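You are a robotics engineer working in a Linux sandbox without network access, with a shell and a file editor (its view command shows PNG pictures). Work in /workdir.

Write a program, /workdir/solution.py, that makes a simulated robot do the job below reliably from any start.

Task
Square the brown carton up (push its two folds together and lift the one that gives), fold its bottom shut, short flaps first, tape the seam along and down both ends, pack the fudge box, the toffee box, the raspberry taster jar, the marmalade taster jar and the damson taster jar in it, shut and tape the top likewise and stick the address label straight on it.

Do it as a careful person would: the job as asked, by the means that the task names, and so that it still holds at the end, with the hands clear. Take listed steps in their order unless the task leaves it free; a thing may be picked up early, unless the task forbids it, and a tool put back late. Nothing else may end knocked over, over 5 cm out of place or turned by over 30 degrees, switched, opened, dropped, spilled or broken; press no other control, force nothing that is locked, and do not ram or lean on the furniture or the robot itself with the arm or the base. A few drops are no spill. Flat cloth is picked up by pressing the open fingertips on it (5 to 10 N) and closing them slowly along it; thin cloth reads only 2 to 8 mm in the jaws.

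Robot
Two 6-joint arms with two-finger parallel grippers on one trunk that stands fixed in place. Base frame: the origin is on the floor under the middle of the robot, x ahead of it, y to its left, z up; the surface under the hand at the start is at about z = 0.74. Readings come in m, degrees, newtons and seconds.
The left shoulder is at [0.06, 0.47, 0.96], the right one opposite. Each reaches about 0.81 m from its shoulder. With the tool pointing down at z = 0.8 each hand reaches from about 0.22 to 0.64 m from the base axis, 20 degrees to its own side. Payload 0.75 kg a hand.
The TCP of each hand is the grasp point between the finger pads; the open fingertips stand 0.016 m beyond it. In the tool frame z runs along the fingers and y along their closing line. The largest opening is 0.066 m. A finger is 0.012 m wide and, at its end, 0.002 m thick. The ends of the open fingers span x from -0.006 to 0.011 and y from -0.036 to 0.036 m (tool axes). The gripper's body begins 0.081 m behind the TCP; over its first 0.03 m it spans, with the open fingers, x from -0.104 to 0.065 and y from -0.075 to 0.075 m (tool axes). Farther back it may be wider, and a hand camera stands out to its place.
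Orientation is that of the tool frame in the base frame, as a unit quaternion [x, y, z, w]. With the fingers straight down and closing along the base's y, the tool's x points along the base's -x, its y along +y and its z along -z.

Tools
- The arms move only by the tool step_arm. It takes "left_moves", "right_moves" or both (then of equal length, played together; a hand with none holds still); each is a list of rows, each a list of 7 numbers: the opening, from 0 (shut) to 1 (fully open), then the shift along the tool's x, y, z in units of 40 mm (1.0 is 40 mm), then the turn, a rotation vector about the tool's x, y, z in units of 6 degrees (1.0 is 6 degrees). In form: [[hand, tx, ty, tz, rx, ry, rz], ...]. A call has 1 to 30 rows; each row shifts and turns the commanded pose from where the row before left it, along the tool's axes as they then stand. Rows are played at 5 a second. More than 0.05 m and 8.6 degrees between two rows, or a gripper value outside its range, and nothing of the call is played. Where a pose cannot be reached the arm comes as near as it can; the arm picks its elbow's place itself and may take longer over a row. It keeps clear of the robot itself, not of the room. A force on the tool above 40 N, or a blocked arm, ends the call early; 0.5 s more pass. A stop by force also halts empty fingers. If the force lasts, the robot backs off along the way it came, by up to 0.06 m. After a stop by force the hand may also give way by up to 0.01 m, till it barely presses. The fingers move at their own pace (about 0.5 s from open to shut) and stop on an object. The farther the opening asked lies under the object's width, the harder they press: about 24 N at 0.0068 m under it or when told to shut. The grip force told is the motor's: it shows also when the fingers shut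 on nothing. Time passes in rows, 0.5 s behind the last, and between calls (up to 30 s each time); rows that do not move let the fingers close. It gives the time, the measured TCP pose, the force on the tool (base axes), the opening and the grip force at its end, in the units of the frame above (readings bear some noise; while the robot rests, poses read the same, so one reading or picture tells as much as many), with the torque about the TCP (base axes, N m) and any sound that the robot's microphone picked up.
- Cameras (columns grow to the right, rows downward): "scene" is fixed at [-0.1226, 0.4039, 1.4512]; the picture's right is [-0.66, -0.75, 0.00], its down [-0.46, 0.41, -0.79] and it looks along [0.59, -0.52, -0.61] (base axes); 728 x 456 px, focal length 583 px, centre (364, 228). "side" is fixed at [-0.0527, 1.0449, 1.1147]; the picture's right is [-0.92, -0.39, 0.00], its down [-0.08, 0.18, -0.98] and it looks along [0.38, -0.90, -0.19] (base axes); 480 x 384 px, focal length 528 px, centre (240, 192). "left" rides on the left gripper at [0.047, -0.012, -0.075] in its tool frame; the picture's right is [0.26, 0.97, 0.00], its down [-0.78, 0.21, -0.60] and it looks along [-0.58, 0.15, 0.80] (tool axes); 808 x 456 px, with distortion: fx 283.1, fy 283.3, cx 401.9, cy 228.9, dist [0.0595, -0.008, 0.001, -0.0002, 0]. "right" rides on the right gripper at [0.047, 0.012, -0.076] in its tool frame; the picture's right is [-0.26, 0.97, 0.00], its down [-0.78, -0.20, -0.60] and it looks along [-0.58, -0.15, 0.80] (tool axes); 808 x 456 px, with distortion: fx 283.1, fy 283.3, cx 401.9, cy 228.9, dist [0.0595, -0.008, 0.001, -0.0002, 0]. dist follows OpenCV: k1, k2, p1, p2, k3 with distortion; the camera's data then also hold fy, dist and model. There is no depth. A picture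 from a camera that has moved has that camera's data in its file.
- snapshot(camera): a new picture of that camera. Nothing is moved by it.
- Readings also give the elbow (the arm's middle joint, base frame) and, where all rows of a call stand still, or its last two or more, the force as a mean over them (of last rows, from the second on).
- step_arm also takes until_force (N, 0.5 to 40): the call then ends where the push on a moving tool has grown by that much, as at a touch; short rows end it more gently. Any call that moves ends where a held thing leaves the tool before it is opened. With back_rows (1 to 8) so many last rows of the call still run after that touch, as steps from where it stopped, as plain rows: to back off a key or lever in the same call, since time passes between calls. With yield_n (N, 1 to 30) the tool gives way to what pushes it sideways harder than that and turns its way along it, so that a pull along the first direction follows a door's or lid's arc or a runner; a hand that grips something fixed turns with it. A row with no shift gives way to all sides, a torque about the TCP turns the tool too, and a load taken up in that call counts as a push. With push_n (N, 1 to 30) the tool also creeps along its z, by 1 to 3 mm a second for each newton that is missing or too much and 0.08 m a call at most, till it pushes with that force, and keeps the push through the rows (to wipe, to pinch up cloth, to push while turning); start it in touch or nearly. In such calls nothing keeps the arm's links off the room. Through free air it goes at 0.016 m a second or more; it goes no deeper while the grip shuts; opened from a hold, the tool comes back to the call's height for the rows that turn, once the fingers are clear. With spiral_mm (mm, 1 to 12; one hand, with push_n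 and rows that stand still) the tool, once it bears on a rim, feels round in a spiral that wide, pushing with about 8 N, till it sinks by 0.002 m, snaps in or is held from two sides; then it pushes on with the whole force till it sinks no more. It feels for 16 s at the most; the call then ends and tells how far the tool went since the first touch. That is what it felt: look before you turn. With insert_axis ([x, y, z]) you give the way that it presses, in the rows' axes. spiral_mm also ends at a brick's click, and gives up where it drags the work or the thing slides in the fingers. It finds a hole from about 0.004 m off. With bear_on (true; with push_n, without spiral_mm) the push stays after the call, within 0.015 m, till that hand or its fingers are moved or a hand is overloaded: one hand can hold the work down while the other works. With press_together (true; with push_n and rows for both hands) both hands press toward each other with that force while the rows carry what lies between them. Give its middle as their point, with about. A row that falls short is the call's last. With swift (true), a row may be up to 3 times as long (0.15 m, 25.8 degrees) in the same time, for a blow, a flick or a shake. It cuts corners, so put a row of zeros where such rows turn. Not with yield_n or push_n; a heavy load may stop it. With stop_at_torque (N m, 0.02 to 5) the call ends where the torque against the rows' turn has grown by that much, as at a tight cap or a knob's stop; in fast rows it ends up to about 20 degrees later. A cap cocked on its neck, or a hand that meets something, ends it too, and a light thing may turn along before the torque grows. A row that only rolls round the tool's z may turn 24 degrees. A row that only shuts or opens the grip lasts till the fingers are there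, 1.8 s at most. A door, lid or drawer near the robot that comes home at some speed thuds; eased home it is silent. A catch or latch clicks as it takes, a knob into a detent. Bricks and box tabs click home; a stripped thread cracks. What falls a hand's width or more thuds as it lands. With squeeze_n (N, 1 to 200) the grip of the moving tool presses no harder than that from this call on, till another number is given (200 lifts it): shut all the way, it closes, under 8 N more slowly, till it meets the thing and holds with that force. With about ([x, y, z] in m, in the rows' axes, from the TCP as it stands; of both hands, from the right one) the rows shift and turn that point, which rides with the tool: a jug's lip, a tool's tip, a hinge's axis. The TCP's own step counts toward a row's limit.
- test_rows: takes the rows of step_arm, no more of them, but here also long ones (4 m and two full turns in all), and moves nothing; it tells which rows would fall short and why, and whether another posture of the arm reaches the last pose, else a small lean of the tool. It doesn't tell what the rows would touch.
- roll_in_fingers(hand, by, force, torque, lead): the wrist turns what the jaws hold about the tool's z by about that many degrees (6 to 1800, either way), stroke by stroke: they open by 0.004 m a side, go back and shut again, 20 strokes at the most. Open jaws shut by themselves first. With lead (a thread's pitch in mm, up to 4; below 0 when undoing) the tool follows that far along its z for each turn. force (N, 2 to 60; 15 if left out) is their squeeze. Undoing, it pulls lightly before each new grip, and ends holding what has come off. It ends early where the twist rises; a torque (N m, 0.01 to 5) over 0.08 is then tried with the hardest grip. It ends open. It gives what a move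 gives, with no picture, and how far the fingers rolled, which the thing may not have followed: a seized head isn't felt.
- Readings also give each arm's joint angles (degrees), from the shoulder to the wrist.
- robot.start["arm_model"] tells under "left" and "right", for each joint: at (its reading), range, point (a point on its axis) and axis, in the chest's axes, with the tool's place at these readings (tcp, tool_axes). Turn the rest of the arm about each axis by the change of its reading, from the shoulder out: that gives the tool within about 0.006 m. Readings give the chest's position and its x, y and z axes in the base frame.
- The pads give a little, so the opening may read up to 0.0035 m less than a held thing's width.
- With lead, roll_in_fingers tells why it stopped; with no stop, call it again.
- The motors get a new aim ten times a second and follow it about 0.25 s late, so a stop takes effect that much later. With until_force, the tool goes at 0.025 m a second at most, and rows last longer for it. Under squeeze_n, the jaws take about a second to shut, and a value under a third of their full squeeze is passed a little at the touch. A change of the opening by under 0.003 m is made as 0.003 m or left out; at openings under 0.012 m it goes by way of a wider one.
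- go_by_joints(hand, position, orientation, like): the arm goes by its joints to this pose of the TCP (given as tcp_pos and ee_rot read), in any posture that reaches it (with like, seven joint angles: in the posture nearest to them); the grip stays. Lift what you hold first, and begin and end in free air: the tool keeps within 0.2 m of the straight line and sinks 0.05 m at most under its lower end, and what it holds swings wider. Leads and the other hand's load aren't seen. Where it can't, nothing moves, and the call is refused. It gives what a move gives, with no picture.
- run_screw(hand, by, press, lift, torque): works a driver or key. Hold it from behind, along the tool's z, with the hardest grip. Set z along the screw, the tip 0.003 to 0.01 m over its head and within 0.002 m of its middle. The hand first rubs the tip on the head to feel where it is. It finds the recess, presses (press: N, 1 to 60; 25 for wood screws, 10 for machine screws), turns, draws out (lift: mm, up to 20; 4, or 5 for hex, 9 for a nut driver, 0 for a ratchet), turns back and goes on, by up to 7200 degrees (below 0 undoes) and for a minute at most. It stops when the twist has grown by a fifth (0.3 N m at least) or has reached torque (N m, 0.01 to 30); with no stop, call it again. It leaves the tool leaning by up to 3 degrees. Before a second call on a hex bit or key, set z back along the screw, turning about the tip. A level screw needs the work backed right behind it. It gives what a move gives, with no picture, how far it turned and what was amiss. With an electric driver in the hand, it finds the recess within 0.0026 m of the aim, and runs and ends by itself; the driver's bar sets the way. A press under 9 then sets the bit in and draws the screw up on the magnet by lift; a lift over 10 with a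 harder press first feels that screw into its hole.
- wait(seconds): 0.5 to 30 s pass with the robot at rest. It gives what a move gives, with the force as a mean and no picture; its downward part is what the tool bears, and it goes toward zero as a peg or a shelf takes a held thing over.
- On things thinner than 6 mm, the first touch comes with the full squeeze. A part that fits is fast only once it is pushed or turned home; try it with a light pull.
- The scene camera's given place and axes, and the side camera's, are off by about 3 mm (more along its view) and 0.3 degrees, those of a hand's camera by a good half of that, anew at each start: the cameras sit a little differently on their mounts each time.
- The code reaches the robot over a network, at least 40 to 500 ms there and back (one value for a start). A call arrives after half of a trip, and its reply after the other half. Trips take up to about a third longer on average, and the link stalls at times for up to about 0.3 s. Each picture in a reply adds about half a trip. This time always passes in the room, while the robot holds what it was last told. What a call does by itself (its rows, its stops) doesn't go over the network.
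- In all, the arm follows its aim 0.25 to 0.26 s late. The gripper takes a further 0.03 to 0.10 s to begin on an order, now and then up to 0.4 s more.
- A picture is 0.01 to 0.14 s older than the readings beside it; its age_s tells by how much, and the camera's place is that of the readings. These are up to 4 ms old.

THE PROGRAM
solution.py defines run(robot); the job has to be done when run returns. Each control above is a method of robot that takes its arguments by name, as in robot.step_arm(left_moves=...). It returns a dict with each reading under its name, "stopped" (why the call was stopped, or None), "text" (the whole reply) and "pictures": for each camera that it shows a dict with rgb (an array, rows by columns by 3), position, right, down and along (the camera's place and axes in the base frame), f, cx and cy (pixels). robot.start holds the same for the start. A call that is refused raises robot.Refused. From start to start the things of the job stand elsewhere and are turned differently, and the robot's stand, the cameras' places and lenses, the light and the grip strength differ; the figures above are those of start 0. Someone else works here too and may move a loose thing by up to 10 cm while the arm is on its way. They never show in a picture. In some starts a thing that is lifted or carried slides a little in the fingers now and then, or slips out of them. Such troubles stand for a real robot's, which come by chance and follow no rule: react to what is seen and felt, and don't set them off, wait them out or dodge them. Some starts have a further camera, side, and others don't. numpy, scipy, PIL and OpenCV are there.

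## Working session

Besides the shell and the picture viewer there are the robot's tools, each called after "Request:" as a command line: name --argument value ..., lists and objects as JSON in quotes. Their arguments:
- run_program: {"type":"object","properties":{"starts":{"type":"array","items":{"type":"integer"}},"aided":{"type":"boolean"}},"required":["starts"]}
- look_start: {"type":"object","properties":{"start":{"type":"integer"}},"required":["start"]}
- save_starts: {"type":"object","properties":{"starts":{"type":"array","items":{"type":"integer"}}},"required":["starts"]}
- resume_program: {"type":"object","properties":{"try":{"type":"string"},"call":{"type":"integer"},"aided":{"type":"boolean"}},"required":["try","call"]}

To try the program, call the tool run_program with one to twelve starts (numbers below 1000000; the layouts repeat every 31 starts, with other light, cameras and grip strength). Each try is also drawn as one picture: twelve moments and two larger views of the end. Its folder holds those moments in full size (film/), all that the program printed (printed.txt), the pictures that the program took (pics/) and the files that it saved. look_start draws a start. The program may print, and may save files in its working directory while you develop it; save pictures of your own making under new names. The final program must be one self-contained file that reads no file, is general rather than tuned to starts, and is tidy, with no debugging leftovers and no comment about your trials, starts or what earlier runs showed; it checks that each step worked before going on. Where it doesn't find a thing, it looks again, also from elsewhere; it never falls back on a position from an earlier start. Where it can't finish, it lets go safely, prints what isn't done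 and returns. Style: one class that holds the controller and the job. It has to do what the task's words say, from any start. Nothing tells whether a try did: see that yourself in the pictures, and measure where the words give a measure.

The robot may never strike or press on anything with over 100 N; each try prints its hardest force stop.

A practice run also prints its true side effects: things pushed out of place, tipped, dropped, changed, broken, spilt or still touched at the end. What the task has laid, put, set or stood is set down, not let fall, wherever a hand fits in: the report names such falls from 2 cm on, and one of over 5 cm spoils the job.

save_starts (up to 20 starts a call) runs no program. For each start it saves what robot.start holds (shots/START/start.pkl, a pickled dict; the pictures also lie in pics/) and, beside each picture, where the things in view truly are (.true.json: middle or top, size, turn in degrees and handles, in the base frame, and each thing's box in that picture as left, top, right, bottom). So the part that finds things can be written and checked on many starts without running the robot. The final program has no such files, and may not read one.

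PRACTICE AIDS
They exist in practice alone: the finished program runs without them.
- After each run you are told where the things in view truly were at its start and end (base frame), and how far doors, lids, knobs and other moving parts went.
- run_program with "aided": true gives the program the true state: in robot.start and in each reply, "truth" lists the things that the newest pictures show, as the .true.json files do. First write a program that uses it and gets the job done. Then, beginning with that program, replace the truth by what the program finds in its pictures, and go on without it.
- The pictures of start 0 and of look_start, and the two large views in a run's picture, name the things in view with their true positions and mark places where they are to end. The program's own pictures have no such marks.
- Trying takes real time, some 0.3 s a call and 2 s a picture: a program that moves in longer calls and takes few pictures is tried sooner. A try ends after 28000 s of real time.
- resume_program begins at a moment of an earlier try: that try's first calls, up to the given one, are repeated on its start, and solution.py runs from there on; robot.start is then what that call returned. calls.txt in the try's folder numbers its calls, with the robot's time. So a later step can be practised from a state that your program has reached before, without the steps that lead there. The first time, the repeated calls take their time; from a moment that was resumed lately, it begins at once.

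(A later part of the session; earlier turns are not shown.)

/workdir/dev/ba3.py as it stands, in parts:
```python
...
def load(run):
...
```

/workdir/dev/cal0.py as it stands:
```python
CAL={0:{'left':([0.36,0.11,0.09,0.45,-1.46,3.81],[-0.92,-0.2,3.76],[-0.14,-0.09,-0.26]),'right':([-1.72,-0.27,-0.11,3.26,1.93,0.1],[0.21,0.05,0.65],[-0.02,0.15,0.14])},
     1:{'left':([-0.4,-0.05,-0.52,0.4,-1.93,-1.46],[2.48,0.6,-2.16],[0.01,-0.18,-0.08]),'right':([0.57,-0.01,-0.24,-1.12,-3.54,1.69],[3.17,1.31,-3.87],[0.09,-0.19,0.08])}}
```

View /workdir/pics/a.png

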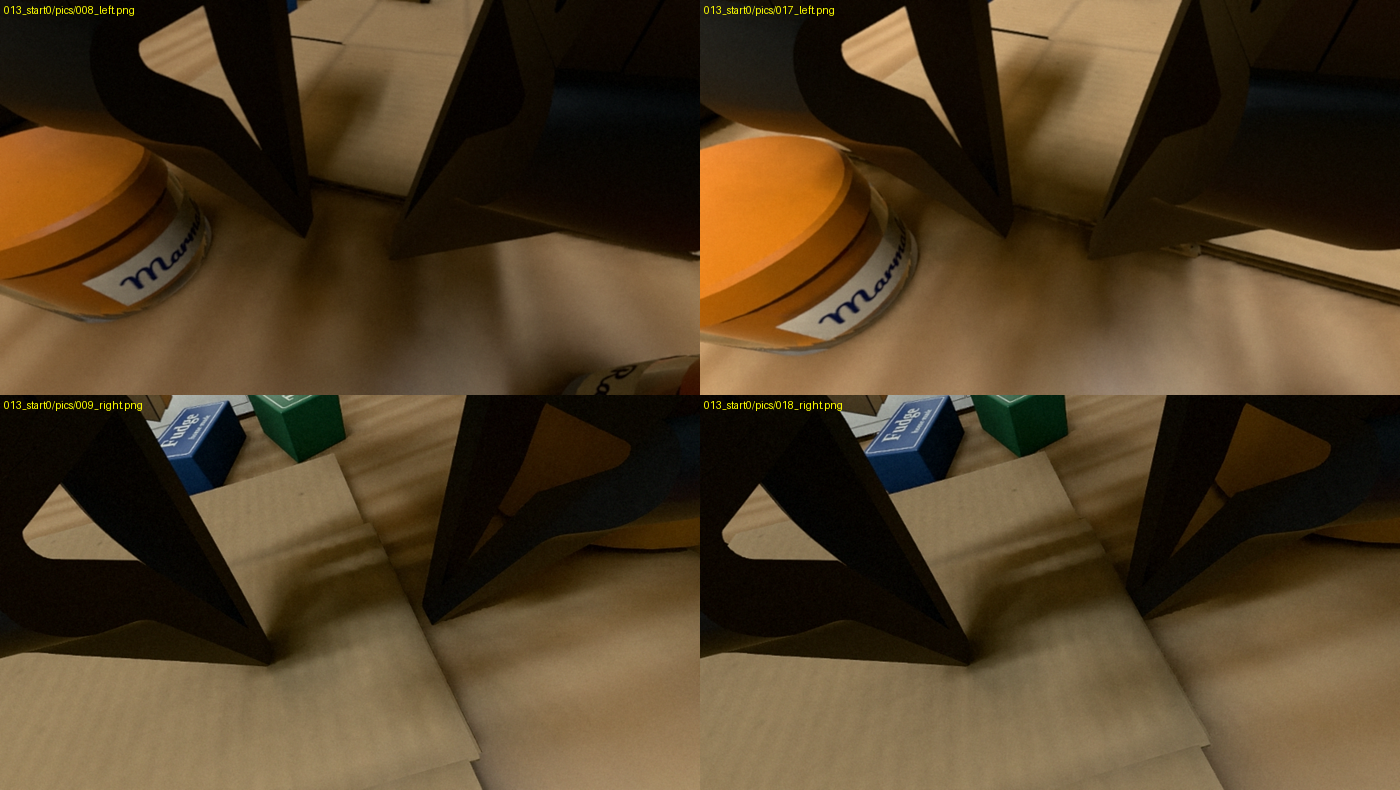

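```bash
cd /workdir; ls dev runs; cat dev/d2.py dev/extra.py dev/mk.sh
```

```text
dev:
ba.py
ba2.py
ba3.py
base0.py
cal0.py
crop.py
d1.py
d2.py
extra.py
kin.py
last.sh
mk.sh
mock.py
mont.py
truecam.py
vw.py

runs:
003_start0
004_start0
005_start0
005_start1
006_start0
007_start0
008_start0
009_start0
010_start0
011_start0
012_start0
013_start0
class D:
    """experiment driver, true coordinates"""
    def __init__(s, robot, start=0, cmd=None, grip=None):
        s.r=robot; s.last=robot.start; s.off={h:np.radians(CAL[start][h][0]) for h in SIDE}
        s.qc={h:s.qread(h) for h in SIDE}
        if cmd:
            for h in cmd: s.qc[h]=np.array(cmd[h])
        s.grip=grip or {h:1.0 for h in SIDE}
        s.quiet=False
    def dump(s): print('STATE cmd=',{h:np.round(q,5).tolist() for h,q in s.qc.items()},',grip=',s.grip,sep='')
    def qread(s,h):
        q=np.radians(np.delete(s.last[h+'_joint angles'],2))
        return q
    def pose(s,h): return fk(h,s.qread(h)+s.off[h])
    def cmd(s,h): return fk(h,s.qc[h]+s.off[h])
    def solve(s,h,path):
        q=s.qc[h]; out=[]; m=99
        for p,R,g in path:
            q2=ik(h,p,R,q+s.off[h])
            if q2 is None: raise RuntimeError(f'{h} out of reach {p}')
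            q2=q2-s.off[h]; m=min(m,margin(q2))
            if np.abs(q2-q).max()>0.8: print('WARN jump',np.degrees(q2-q).round())
            q=q2; out.append((q,g))
        if m<1: print('WARN margin',h,round(m,1))
        return out
    def play(s,paths,**kw):
        n=max(len(v) for v in paths.values()); Q={h:s.solve(h,list(P)+[P[-1]]*(n-len(P))) for h,P in paths.items()}
        for a in range(0,n,30):
            args={}
            for h in Q:
                p0,R0=fk(h,s.qc[h]); rows=[]
                for q,g in Q[h][a:a+30]:
                    p,R=fk(h,q); g=s.grip[h] if g is None else g
                    rows.append([float(g)]+list(R0.T@(p-p0)/0.04)+list(np.degrees(lg(R0.T@R))/6)); p0,R0=p,R; s.grip[h]=g; s.qc[h]=q
                args[h+'_moves']=rows
            s.last=s.r.step_arm(**args,**kw)
            if s.last['stopped']: break
        for h in paths:
            q,Qr=s.pose(h); p,R=s.cmd(h)
            if not s.quiet or s.last['stopped']: print(h[0],s.last['time'],'p',np.round(q*1000).astype(int).tolist(),'e',np.round((q-p)*1000).astype(int).tolist(),np.round(np.degrees(lg(Qr@R.T)),1).tolist(),'F',np.round(s.last[h+'_wrist_force']).astype(int).tolist(),'M',s.last[h+'_moment'],'w',s.last[h+'_width'],(s.last['stopped'] or '')[:90])
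            if s.last['stopped']: s.qc[h]=s.qread(h)
        ex=[l for l in s.last['text'].split('\n') if not l.startswith(('time','left_','right_','chest','left joints','right joints','stop'))]
        if ex: print('   TEXT',ex)
    def line(s,h,p,R,g=None,step=0.035,n=None,start=None,turn=7.5):
        p0,R0=(start or s.cmd(h))[:2]; p=np.array(p,float); w=lg(R0.T@R)
        if n is None: n=max(1,math.ceil(np.linalg.norm(p-p0)/step-1e-6),math.ceil(np.degrees(np.linalg.norm(w))/turn))
        return [(p0+(p-p0)*k/n,R0@rv(w*k/n),g) for k in range(1,n+1)]
    def via(s,h,pts,**kw):
        out=[]; st=None
        for t in pts: out+=s.line(h,*t,start=st,**kw); st=t
        return out
    def move(s,step=0.035,hold=0,turn=7.5,**kw):
        tg={h:kw.pop(h) for h in SIDE if h in kw}
        n=max(len(s.line(h,*t,step=step,turn=turn)) for h,t in tg.items())
        paths={h:s.line(h,*t,n=n) for h,t in tg.items()}
        for h in paths: paths[h]+=[paths[h][-1]]*hold
        s.play(paths,**kw)
    def jpath(s,h,p,R,g=None,like=None):
        q0=s.qc[h]+s.off[h]; q1=ik(h,p,R,like); assert margin(q1)>0,(h,p,q1)
        n=1
        while True:
            P=[fk(h,q0+(q1-q0)*k/n) for k in range(n+1)]
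            if all(np.linalg.norm(a[0]-b[0])<0.042 and np.linalg.norm(lg(a[1].T@b[1]))<0.135 for a,b in zip(P,P[1:])) and np.abs(q1-q0).max()/n<0.25: break
            n+=1
        return [(a,b,g) for a,b in P[1:]]
    def jmove(s,**kw):
        tg={h:kw.pop(h) for h in SIDE if h in kw}
        s.play({h:s.jpath(h,*t) for h,t in tg.items()},**kw)
    def rel(s,h,d=(0,0,0),w=None,g=None,**kw):
        p,R=s.cmd(h); s.move(**{h:(p+np.array(d),R if w is None else rv(np.radians(w))@R,g)},**kw)
    def settle(s,h,p,R,n=2,gain=0.8):
        for i in range(n):
            a,A=s.pose(h); c,C=s.cmd(h)
            if np.linalg.norm(a-p)<0.0015: break
            s.move(**{h:(c+gain*(p-a),rv(gain*lg(R@A.T))@C,None)})
    def snap(s,*cams):
        out=[s.r.snapshot(camera=c) for c in cams]; return out[0]
    def truth(s,*cams):
        T={}
        for cam in cams or ['scene']: T.update({t['name']:t for t in s.r.snapshot(camera=cam).get('truth',[])})
        o=''
        for n,t in sorted(T.items()):
            if 'now' in t: o+=f"{''.join(w[0] for w in n.split()[2:])}={t['now']:.0f} "
        for n in ('brown carton','red tape gun'):
            c=T.get(n)
            if c: o+=f"| {n.split()[-1]} {c['centre']} y{c['yaw']} t{c['tilt']} "
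        print('TRUTH',o)
        return T
DOWN=frame([0,0,-1],y=[0,1,0])
X,Y,Z=np.eye(3)
rad=math.radians
def park(h): return (np.array([0.34,-0.5*SIDE[h],1.05]),frame([0,0,-1],y=[0,1,0]),None)
def camlook(h,cpos,target,up=(0,0,1)):
    s=SIDE[h]; R=frame(np.array(target)-np.array(cpos),x=-np.array(up,float))@frame([-0.62,-0.16*s,0.77],x=[1,0,0]).T
    return np.array(cpos)-R@[0.047,0.012*s,-0.076],R,None
def gunpose(roller,t,lean=0,b=30,grip=(-0.050,-0.0165,-0.008)):
    """tool pose for the roller's centre at roller, travel direction t, handle leaning forward by lean degrees"""
    t=unit(t); gz=np.cross(Z,t); G=rv(gz*rad(lean))@np.column_stack([-Z,-t,gz]); b=rad(b)
    return np.array(roller)+G@(np.array(grip)-[0.141,-0.051,0]),frame(G@[math.sin(b),0,-math.cos(b)],y=G[:,1]),None
#!/bin/sh
# builds an experiment: driver + stdin
cd /workdir; cat dev/kin.py dev/cal0.py dev/d2.py > solution.py; [ -f dev/extra.py ] && cat dev/extra.py >> solution.py; cat >> solution.py; python3 -m py_compile solution.py
python3 dev/mock.py $1 2>&1 | tail -12
```

```bash
cd /workdir; cat dev/kin.py dev/cal0.py dev/mock.py dev/last.sh dev/crop.py dev/mont.py dev/vw.py
```

```text
import numpy as np, cv2, time, math, json
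from scipy.spatial.transform import Rotation as Rot
SIDE={'left':-1.0,'right':1.0}
SHOULDER={'left':np.array([0.06,0.47,0.96]),'right':np.array([0.06,-0.47,0.96])}
QLO=np.radians([-175,-104,2,-175,-105,-175]); QHI=np.radians([175,70,178,175,126,175])
TOOL=np.array([[0,0,1.],[0,1,0],[-1,0,0]])
def unit(v):
    v=np.asarray(v,float); return v/np.linalg.norm(v)
def frame(z, y=None, x=None):
    z=unit(z)
    if y is not None:
        y=np.asarray(y,float); y=unit(y-z*(y@z)); x=np.cross(y,z)
    else:
        x=np.asarray(x,float); x=unit(x-z*(x@z)); y=np.cross(z,x)
    return np.column_stack([x,y,z])
def rv(v): return cv2.Rodrigues(np.asarray(v,float))[0]
def lg(R): return Rot.from_matrix(R).as_rotvec()
def rx(a): c,s=math.cos(a),math.sin(a); return np.array([[1,0,0],[0,c,-s],[0,s,c]])
def ry(a): c,s=math.cos(a),math.sin(a); return np.array([[c,0,s],[0,1,0],[-s,0,c]])
def rz(a): c,s=math.cos(a),math.sin(a); return np.array([[c,-s,0],[s,c,0],[0,0,1]])
def fk(h,q,full=False):
    s=SIDE[h]; R1=rz(s*q[0]); R2=R1@ry(q[1]); e=SHOULDER[h]+R2@[0.06,0,0.3]
    R3=R2@ry(q[2]-math.pi/2); w=e+R3[:,0]*0.3; R4=R3@rx(s*q[3]); R5=R4@ry(q[4]); R=R5@rx(s*q[5])@TOOL
    p=w+R[:,2]*0.1997
    if full: return p,R,np.array([SHOULDER[h],SHOULDER[h],e,w,w,w]),np.array([[0,0,s],R1[:,1],R1[:,1],s*R3[:,0],R4[:,1],s*R[:,2]])
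    return p,R
def ik(h,p,R,like=None,all=False):
    s=SIDE[h]; w=np.asarray(p)-R[:,2]*0.1997-SHOULDER[h]; r=math.hypot(w[0],w[1]); d=np.linalg.norm(w)
    a=math.hypot(0.3,0.06); o=math.atan2(0.06,0.3)
    c=(d*d-a*a-0.09)/(2*a*0.3)
    if c>1: return [] if all else None
    bend=math.acos(c); up=math.atan2(r,w[2])-math.atan2(0.3*math.sin(bend),a+0.3*math.cos(bend))
    q1=s*math.atan2(w[1],w[0]); q2=up-o; q3=bend+o
    M=(rz(s*q1)@ry(q2+q3-math.pi/2)).T@R@TOOL.T
    out=[]
    for f in (1,-1):
        q5=f*math.acos(max(-1,min(1,M[0,0]))); q4=math.atan2(f*M[1,0],-f*M[2,0]); q6=math.atan2(f*M[0,1],f*M[0,2])
        out.append(np.array([q1,q2,q3,s*q4,q5,s*q6]))
    if all: return out
    if like is None: return out[0]
    return min(out,key=lambda q:np.abs(q-like).sum())
def margin(q): return -99 if q is None else float(np.degrees(min((q-QLO).min(),(QHI-q).min())))
CAL={0:{'left':([0.36,0.11,0.09,0.45,-1.46,3.81],[-0.92,-0.2,3.76],[-0.14,-0.09,-0.26]),'right':([-1.72,-0.27,-0.11,3.26,1.93,0.1],[0.21,0.05,0.65],[-0.02,0.15,0.14])},
     1:{'left':([-0.4,-0.05,-0.52,0.4,-1.93,-1.46],[2.48,0.6,-2.16],[0.01,-0.18,-0.08]),'right':([0.57,-0.01,-0.24,-1.12,-3.54,1.69],[3.17,1.31,-3.87],[0.09,-0.19,0.08])}}
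"""kinematic dry run of solution.py: python3 dev/mock.py [start]; MOCKQ env = dict of joint starts"""
import sys,os,re,pickle,runpy,glob; sys.path.insert(0,'/workdir/dev')
from kin import *
class Mock:
    class Refused(Exception): pass
    def __init__(s,i):
        s.start=pickle.load(open(f'/workdir/shots/{i}/start.pkl','rb')); s.t=0; s.n=0
        s.T=[t for f in glob.glob(f'/workdir/shots/{i}/pics/*.true.json') for t in json.load(open(f))['things']]; s.start['truth']=s.T
        s.q={h:np.radians(np.delete(s.start[h+'_joint angles'],2)) for h in SIDE}; s.w={h:0.0659 for h in SIDE}
        m=re.search(r'cmd=(\{.*?\})',open('/workdir/solution.py').read().split('def run(')[-1])
        if m:
            s.q={h:np.array(v) for h,v in eval(m.group(1)).items()}; s.start.update({k:v for k,v in s.read().items() if k!='pictures'})
    def read(s):
        r={'stopped':None,'text':'','time':round(s.t,1),'truth':s.T,'pictures':{}}
        for h in SIDE:
            p,R=fk(h,s.q[h]); r.update({h+'_tcp_pos':list(p),h+'_ee_rot':list(Rot.from_matrix(R).as_quat()),h+'_wrist_force':[0,0,0],h+'_moment':[0,0,0],h+'_width':s.w[h],h+'_gripper_force':0,h+'_joint angles':list(np.insert(np.degrees(s.q[h]),2,0))})
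        return r
    def step_arm(s,**kw):
        s.n+=1
        for h in SIDE:
            rows=kw.get(h+'_moves') or []; assert len(rows)<=30
            for row in rows:
                p,R=fk(h,s.q[h]); t=np.array(row[1:4])*0.04; w=np.radians(row[4:7])*6
                assert np.linalg.norm(t)<=0.05 and np.degrees(np.linalg.norm(w))<=8.6 and 0<=row[0]<=1,('row too long',row)
                q=ik(h,p+R@t,R@rv(w),s.q[h])
                if margin(q)<0: print('MOCK: limit',h,'call',s.n,None if q is None else np.degrees(q).round())
                if q is not None: s.q[h]=q
                s.w[h]=row[0]*0.0659
        s.t+=1; return s.read()
    def wait(s,seconds): return s.read()
    def snapshot(s,camera): return {'pictures':{camera:s.start['pictures'][camera]},'truth':s.T,'text':'','stopped':None}
import io,contextlib
buf=io.StringIO(); os.chdir('/tmp')
try:
    with contextlib.redirect_stdout(buf): runpy.run_path('/workdir/solution.py')['run'](Mock(int(sys.argv[1]) if len(sys.argv)>1 else 0))
    print('mock ok')
finally:
    print('\n'.join(l for l in buf.getvalue().split('\n') if l.startswith(('WARN','MOCK','DBG'))))
#!/bin/sh
# last.sh cols width [sed range]: montage of the newest run's pictures
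cd /workdir; r=$(ls -dt runs/*/ | head -1); echo $r; tail -1 $r/calls.txt
python3 dev/mont.py pics/a.png $1 $2 $(ls $r/pics/*.png | grep -v 000_ | sed -n "${3:-1,\$}p")
import sys,glob,os
from PIL import Image, ImageDraw
# crop.py cam x0 y0 x1 y1 cols width [first last]: crops of the newest run's pictures of one camera
r=sorted(glob.glob('/workdir/runs/*/'))[-1] if 'RUN' not in os.environ else '/workdir/runs/'+os.environ['RUN']+'/'
cam=sys.argv[1]; box=tuple(map(int,sys.argv[2:6])); cols,w=int(sys.argv[6]),int(sys.argv[7])
fs=[f for f in sorted(glob.glob(r+f'pics/*_{cam}.png')) if '000_' not in f.split('/')[-1][:4]]
if len(sys.argv)>8: fs=fs[int(sys.argv[8]):int(sys.argv[9]) or None]
h=round(w*(box[3]-box[1])/(box[2]-box[0])); W=Image.new('RGB',(cols*w,h*-(-len(fs)//cols)))
for j,f in enumerate(fs):
    a=Image.open(f).convert('RGB'); a=a.rotate(180) if cam in('left','right') else a
    a=a.crop(box).resize((w,h),Image.BICUBIC).point(lambda v:255*(v/255)**0.8); ImageDraw.Draw(a).text((3,3),f.split('/')[-1],fill='yellow'); W.paste(a,(j%cols*w,j//cols*h))
W.save('/workdir/pics/a.png'); print(r,len(fs),open(r+'calls.txt').read().split('\n')[-2])
import sys,glob
from PIL import Image, ImageDraw
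# usage: mont.py out cols width files...   (hand pictures are turned upright)
out,cols,w=sys.argv[1],int(sys.argv[2]),int(sys.argv[3]); fs=sys.argv[4:]
ims=[]
for f in fs:
    a=Image.open(f).convert('RGB')
    if f.endswith('_left.png') or f.endswith('_right.png'): a=a.rotate(180)
    a=a.resize((w,round(a.height*w/a.width)),Image.LANCZOS)
    ImageDraw.Draw(a).text((4,4),'/'.join(f.split('/')[-3:]),fill='yellow'); ims.append(a)
h=max(a.height for a in ims); rows=-(-len(ims)//cols)
W=Image.new('RGB',(cols*w,rows*h))
for j,a in enumerate(ims): W.paste(a,((j%cols)*w,(j//cols)*h))
W.save(out)
import sys; sys.path.insert(0,'/workdir/dev')
from kin import *
from cal0 import CAL
import pickle
from truecam import proj, ortho
np.set_printoptions(suppress=True,precision=4,linewidth=200)
def mount(start,h):
    s=pickle.load(open(f'/workdir/shots/{start}/start.pkl','rb')); q=np.radians(np.delete(s['arm_model'][h]['at'],2)); p,R=fk(h,q); cam=s['pictures'][h]
    return R.T@(cam['position']-p),R.T@ortho(cam)
def loadcam(path,start=0,flip=False):
    cam=json.load(open(path+'.json')); cam['img']=cv2.imread(path+'.png'); h=path.split('_')[-1]
    R=ortho(cam); c=np.array(cam['position'])
    if h in SIDE:
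        cm,Rm=mount(start,h); Rt=R@Rm.T; p=c-Rt@cm; q=ik(h,p,Rt,all=True)[int(flip)]
        off,dm,dr=CAL[start][h]; p,Rt=fk(h,q+np.radians(off)); c=p+Rt@(cm+np.array(dm)/1000); R=Rt@rv(np.radians(dr))@Rm
        cam['tool']=(p,Rt)
    cam['R'],cam['c']=R,c
    return cam
def plane_view(cam,O,U,V,ur,vr,res=0.0004,grid=0.01,gamma=0.7):
    O,U,V=map(np.array,(O,U,V))
    u=np.arange(ur[0],ur[1],res); v=np.arange(vr[1],vr[0],-res)
    P=O+u[None,:,None]*U+v[:,None,None]*V
    m=proj(cam,P,cam['R'],cam['c']).astype(np.float32)
    im=cv2.remap(cam['img'],m[...,0],m[...,1],cv2.INTER_CUBIC); im=(255*(im/255.)**gamma).astype(np.uint8)
    if grid:
        for a in np.arange(np.ceil(ur[0]/grid),ur[1]/grid):
            for b in np.arange(np.ceil(vr[0]/grid),vr[1]/grid):
                x,y=int(round((a*grid-ur[0])/res)),int(round((vr[1]-b*grid)/res))
                cv2.circle(im,(x,y),2 if a%5==0 and b%5==0 else 1,(255,255,0),-1)
                if a%5==0 and b%5==0: cv2.putText(im,f'{a*grid*1000:.0f},{b*grid*1000:.0f}',(x+3,y-3),0,0.35,(255,255,0))
    return im
def ray(cam,uv):
    K=np.array([[cam['f'],0,cam['cx']],[0,cam.get('fy',cam['f']),cam['cy']],[0,0,1]])
    xy=cv2.undistortPoints(np.array([[uv]],float),K,np.array(cam.get('dist',[0,0,0,0,0.]),float))[0,0]
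    return cam['R']@np.r_[xy,1]
def onz(cam,uv,z):
    d=ray(cam,uv); return cam['c']+d*(z-cam['c'][2])/d[2]
```

View /workdir/start0/pics/000_scene.png

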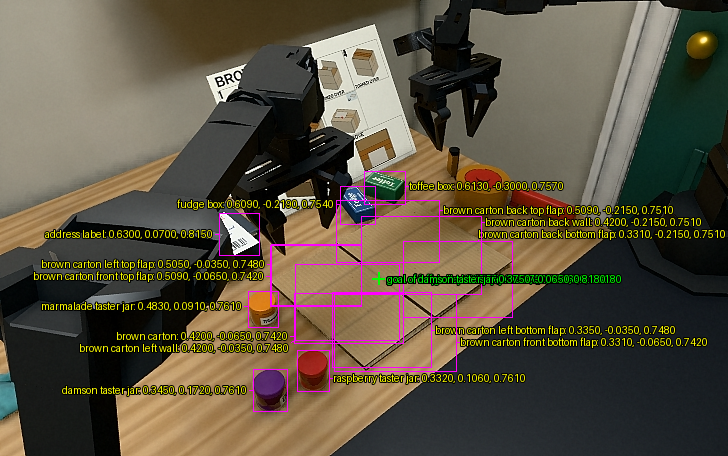

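```bash
cd /workdir; python3 - <<'E'
import json,glob
T={}
for f in glob.glob('shots/0/pics/*.true.json'):
    j=json.load(open(f))
    print({k:v for k,v in j.items() if k!='things'})
    for t in j['things']: T[t['name']]=t
for n,t in T.items(): print({k:v for k,v in t.items() if k!='box'})
E
ls pics; ls runs/013_start0; cat runs/013_start0/printed.txt; cat runs/013_start0/calls.txt | head -40; tail -40 solution.py
```

```text
{'time_s': 0.0}
{'time_s': 0.0}
{'time_s': 0.0}
{'time_s': 0.0}
{'name': 'brown carton', 'centre': [0.42, -0.065, 0.742], 'size': [0.21, 0.101, 0.004], 'yaw': -90.0, 'tilt': 0, 'foot_top_z': [0.74, 0.743]}
{'name': 'fudge box', 'centre': [0.609, -0.219, 0.754], 'size': [0.085, 0.042, 0.028], 'yaw': -16.0, 'tilt': 0, 'foot_top_z': [0.74, 0.768]}
{'name': 'brown carton inside', 'top': [0.375, -0.065, 0.818], 'size': [0.198, 0.138], 'yaw': -90.0}
{'name': 'toffee box', 'centre': [0.613, -0.3, 0.757], 'size': [0.075, 0.045, 0.034], 'yaw': 19.0, 'tilt': 0, 'foot_top_z': [0.74, 0.774]}
{'name': 'raspberry taster jar', 'centre': [0.332, 0.106, 0.761], 'size': [0.044, 0.044, 0.042], 'yaw': 81.0, 'tilt': 0, 'foot_top_z': [0.74, 0.782]}
{'name': 'marmalade taster jar', 'centre': [0.483, 0.091, 0.761], 'size': [0.044, 0.044, 0.042], 'yaw': -70.0, 'tilt': 0, 'foot_top_z': [0.74, 0.782]}
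{'name': 'damson taster jar', 'centre': [0.345, 0.172, 0.761], 'size': [0.044, 0.044, 0.042], 'yaw': -23.0, 'tilt': 0, 'foot_top_z': [0.74, 0.782]}
{'name': 'address label', 'centre': [0.63, 0.07, 0.815], 'size': [0.076, 0.114, 0.0], 'yaw': -90.0, 'tilt': 0, 'foot_top_z': [0.814, 0.816]}
{'name': 'brown carton back bottom flap', 'centre': [0.331, -0.215, 0.751], 'handles': [[0.301, -0.249, 0.751]], 'moves': 'turns', 'axis': [0.0, -1.0, 0.0], 'pivot': [0.369, -0.215, 0.751], 'now': 0.0, 'shut_open': [90.0, 0.0]}
{'name': 'brown carton back wall', 'centre': [0.42, -0.215, 0.751], 'moves': 'turns', 'axis': [-1.0, 0.0, 0.0], 'pivot': [0.42, -0.32, 0.749], 'now': 178.0, 'shut_open': [90.0, 0.0]}
{'name': 'brown carton left bottom flap', 'centre': [0.335, -0.035, 0.748], 'handles': [[0.305, -0.059, 0.749]], 'moves': 'turns', 'axis': [0.0, -1.0, 0.03], 'pivot': [0.373, -0.035, 0.748], 'now': 0.0, 'shut_open': [90.0, 0.0]}
{'name': 'brown carton back top flap', 'centre': [0.509, -0.215, 0.751], 'handles': [[0.539, -0.215, 0.751]], 'moves': 'turns', 'axis': [0.0, 1.0, 0.0], 'pivot': [0.471, -0.215, 0.751], 'now': 0.0, 'shut_open': [90.0, 0.0]}
{'name': 'brown carton front bottom flap', 'centre': [0.331, -0.065, 0.742], 'handles': [[0.301, -0.031, 0.742]], 'moves': 'turns', 'axis': [0.0, 1.0, 0.0], 'pivot': [0.369, -0.065, 0.742], 'now': 0.0, 'shut_open': [90.0, 0.0]}
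{'name': 'brown carton left wall', 'centre': [0.42, -0.035, 0.748], 'moves': 'turns', 'axis': [-1.0, 0.0, 0.0], 'pivot': [0.42, -0.11, 0.749], 'now': 2.0, 'shut_open': [90.0, 0.0]}
{'name': 'brown carton front top flap', 'centre': [0.509, -0.065, 0.742], 'handles': [[0.539, -0.065, 0.742]], 'moves': 'turns', 'axis': [0.0, -1.0, 0.0], 'pivot': [0.471, -0.065, 0.742], 'now': 0.0, 'shut_open': [90.0, 0.0]}
{'name': 'brown carton left top flap', 'centre': [0.505, -0.035, 0.748], 'handles': [[0.535, -0.035, 0.748]], 'moves': 'turns', 'axis': [0.0, 1.0, -0.03], 'pivot': [0.467, -0.035, 0.748], 'now': 0.0, 'shut_open': [90.0, 0.0]}
a.png
b.png
m0.png
m1.png
calls.txt
film
film.png
pics
printed.txt
solution.py
l 3.2 p [414, 59, 840] e [-1, 2, 5] [0.3, -0.0, 0.3] F [-9, 10, 1] M [0.22, 0.18, -0.01] w 0.0329 
r 3.2 p [418, -300, 846] e [0, 1, 5] [0.5, -0.3, 0.1] F [0, 1, 5] M [-0.16, 0.26, 0.14] w 0.0659 
l 5.5 p [417, 55, 768] e [2, -2, 8] [-0.1, -0.6, 0.3] F [1, -1, 5] M [0.32, 0.2, -0.04] w 0.0329 
r 5.5 p [422, -300, 770] e [4, 1, 4] [0.3, -0.3, -0.0] F [1, 0, 6] M [-0.17, 0.29, 0.12] w 0.0659 
l 6.4 p [415, 56, 760] e [1, -3, 7] [-0.3, -0.6, 0.1] F [1, -3, 3] M [0.3, 0.17, -0.04] w 0.0329 
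l 7.3 p [415, 57, 758] e [1, -4, 7] [-0.4, -0.6, -0.1] F [2, -1, 3] M [0.08, 0.19, 0.03] w 0.0329 
r 8.2 p [419, -301, 767] e [4, 1, 5] [0.5, -0.5, -0.3] F [2, 1, 4] M [-0.16, 0.29, 0.14] w 0.0659 
r 9.3 p [418, -301, 764] e [3, 1, 4] [0.6, -0.3, -0.3] F [-1, -2, 4] M [0.02, 0.13, -0.07] w 0.0659 
STATE cmd={'left': [0.82871, 0.88964, 1.20614, 0.06799, 1.01515, -0.84415], 'right': [0.39234, 0.50632, 1.98236, 0.2156, 0.59208, 0.13887]},grip={'left': 0.5, 'right': 1}
l 11.3 p [418, 54, 757] e [5, 4, 5] [0.1, -0.3, 0.7] F [-10, 13, 7] M [-0.01, -0.11, 0.08] w 0.0329 
r 11.3 p [418, -298, 764] e [3, -8, 3] [0.2, -0.2, -1.1] F [-8, -8, 6] M [-0.11, -0.31, -0.14] w 0.0659 
TRUTH bbf=0 btf=0 bw=178 fbf=0 lbf=0 ltf=0 lw=2 | carton [0.42, -0.065, 0.743] y-90.0 t1 | gun [0.429, -0.451, 0.769] y10.0 t0 
l 13.1 p [423, 50, 756] e [9, 9, 5] [0.4, -0.2, 1.3] F [-13, 18, 9] M [-0.2, -0.17, 0.09] w 0.0326 
r 13.1 p [418, -283, 763] e [3, -5, 3] [0.2, -0.1, -0.6] F [-9, -7, 4] M [0.12, -0.31, -0.12] w 0.0659 
TRUTH bbf=0 btf=0 bw=178 fbf=0 lbf=0 ltf=0 lw=2 | carton [0.42, -0.056, 0.743] y-90.0 t0 | gun [0.429, -0.451, 0.769] y10.0 t0 
l 14.9 p [424, 49, 756] e [10, 18, 5] [1.9, 0.7, 1.3] F [4, -6, 3] M [-0.19, -0.13, 0.03] w 0.0318 stopped in row 4 (left hand): the force on the tool passed its limit at 40 N (the readings
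r 14.9 p [421, -283, 763] e [7, -17, 3] [-0.3, -0.3, -0.3] F [3, 1, 4] M [0.13, 0.35, 0.13] w 0.0659 stopped in row 4 (left hand): the force on the tool passed its limit at 40 N (the readings
TRUTH bbf=0 btf=0 bw=178 fbf=0 lbf=0 ltf=0 lw=2 | carton [0.422, -0.056, 0.743] y-90.0 t1 | gun [0.429, -0.451, 0.769] y10.0 t0 
STATE cmd={'left': [0.83427, 0.95819, 1.0472, 0.04712, 1.13621, -0.79936], 'right': [0.43459, 0.5236, 1.92859, 0.19199, 0.6161, 0.20944]},grip={'left': 0.5, 'right': 1}
r 18.1 p [419, -284, 771] e [-2, -1, -8] [-0.2, 0.6, 0.1] F [5, 2, -9] M [0.15, -0.27, -0.08] w 0.0659 
TRUTH bbf=0 btf=0 bw=178 fbf=0 ftf=-0 lbf=0 ltf=0 lw=2 | carton [0.422, -0.056, 0.742] y-90.0 t0 
r 20.1 p [417, -284, 785] e [-4, -1, -9] [-0.2, 0.9, 0.1] F [2, 1, -8] M [0.2, -0.24, -0.1] w 0.0659 
TRUTH bbf=0 btf=0 bw=178 fbf=0 ftf=-0 lbf=0 ltf=0 lw=2 | carton [0.422, -0.056, 0.742] y-90.0 t0 
1 3.2 s step_arm
2 5.5 s step_arm
3 6.4 s step_arm
4 7.3 s step_arm
5 8.2 s step_arm
6 9.3 s step_arm
7 9.4 s snapshot
8 9.7 s snapshot
9 11.3 s step_arm
10 11.5 s snapshot
11 13.1 s step_arm
12 13.3 s snapshot
13 14.9 s step_arm
14 15.1 s snapshot
15 15.5 s snapshot
16 15.8 s snapshot
17 18.1 s step_arm
18 18.3 s snapshot
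19 20.1 s step_arm
20 20.3 s snapshot
        for cam in cams or ['scene']: T.update({t['name']:t for t in s.r.snapshot(camera=cam).get('truth',[])})
        o=''
        for n,t in sorted(T.items()):
            if 'now' in t: o+=f"{''.join(w[0] for w in n.split()[2:])}={t['now']:.0f} "
        for n in ('brown carton','red tape gun'):
            c=T.get(n)
            if c: o+=f"| {n.split()[-1]} {c['centre']} y{c['yaw']} t{c['tilt']} "
        print('TRUTH',o)
        return T
DOWN=frame([0,0,-1],y=[0,1,0])
X,Y,Z=np.eye(3)
rad=math.radians
def park(h): return (np.array([0.34,-0.5*SIDE[h],1.05]),frame([0,0,-1],y=[0,1,0]),None)
def camlook(h,cpos,target,up=(0,0,1)):
    s=SIDE[h]; R=frame(np.array(target)-np.array(cpos),x=-np.array(up,float))@frame([-0.62,-0.16*s,0.77],x=[1,0,0]).T
    return np.array(cpos)-R@[0.047,0.012*s,-0.076],R,None
def gunpose(roller,t,lean=0,b=30,grip=(-0.050,-0.0165,-0.008)):
    """tool pose for the roller's centre at roller, travel direction t, handle leaning forward by lean degrees"""
    t=unit(t); gz=np.cross(Z,t); G=rv(gz*rad(lean))@np.column_stack([-Z,-t,gz]); b=rad(b)
    return np.array(roller)+G@(np.array(grip)-[0.141,-0.051,0]),frame(G@[math.sin(b),0,-math.cos(b)],y=G[:,1]),None
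def run(robot):
    d=D(robot)
    f=rad(5); RL=frame([0,-math.sin(f),-math.cos(f)],x=[0,1,0]); tipL=np.array([-0.004,0,0.016])
    L=lambda y,z:(np.array([0.415,y,z])-RL@tipL,RL,0.5)
    def Rr(y,z,f=10):
        f=rad(f); RR=frame([0,math.sin(f),-math.cos(f)],x=[-1,0,0])
        return (np.array([0.415,y,z])-RR@[0.003,-0.034,0.016],RR,1)
    d.jmove(left=L(0.052,0.82),right=Rr(-0.332,0.82))
    d.move(left=L(0.052,0.744),right=Rr(-0.332,0.744),step=0.012,hold=1)
    d.settle('left',*L(0.052,0.743)[:2]); d.settle('right',*Rr(-0.332,0.743)[:2])
    d.snap('left','right'); d.dump()
    for i in range(4):
        (a,A),(b,B)=d.cmd('left'),d.cmd('right')
        d.move(left=(a-Y*0.010,A,None),right=(b+Y*0.012,B,None),step=0.004,hold=1)
        d.truth()
        if d.last['stopped']: break
    d.snap('left','right'); d.dump()
    for i in range(2):
        d.rel('right',[0,0,0.015],step=0.004,hold=1)
        d.truth()
```

```bash
cd /workdir; ls runs/013_start0/pics runs/012_start0/pics runs/004_start0/pics runs/006_start0/pics | grep png | tr '\n' ' '; python3 - <<'E'
from PIL import Image
import glob
fs=sorted(glob.glob('runs/013_start0/pics/*_left.png'))[1:]+sorted(glob.glob('runs/013_start0/pics/*_right.png'))[1:]
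W=Image.new('RGB',(1400,800))
for j,f in enumerate(fs[:4]):
    a=Image.open(f).convert('RGB').rotate(180).crop((230,60,580,260)).resize((700,400),Image.BICUBIC).point(lambda v:255*(v/255)**0.7); W.paste(a,(j%2*700,j//2*400))
W.save('pics/a.png')
E
```

```text
000_left.png 000_right.png 000_scene.png 000_side.png 004_right.png 006_right.png 008_right.png 011_right.png 015_right.png 017_right.png 000_left.png 000_right.png 000_scene.png 000_side.png 000_left.png 000_right.png 000_scene.png 000_side.png 005_scene.png 007_scene.png 009_scene.png 011_scene.png 013_scene.png 000_left.png 000_right.png 000_scene.png 000_side.png 008_left.png 009_right.png 012_scene.png 014_scene.png 016_scene.png 017_left.png 018_right.png 020_scene.png 022_scene.png 
```

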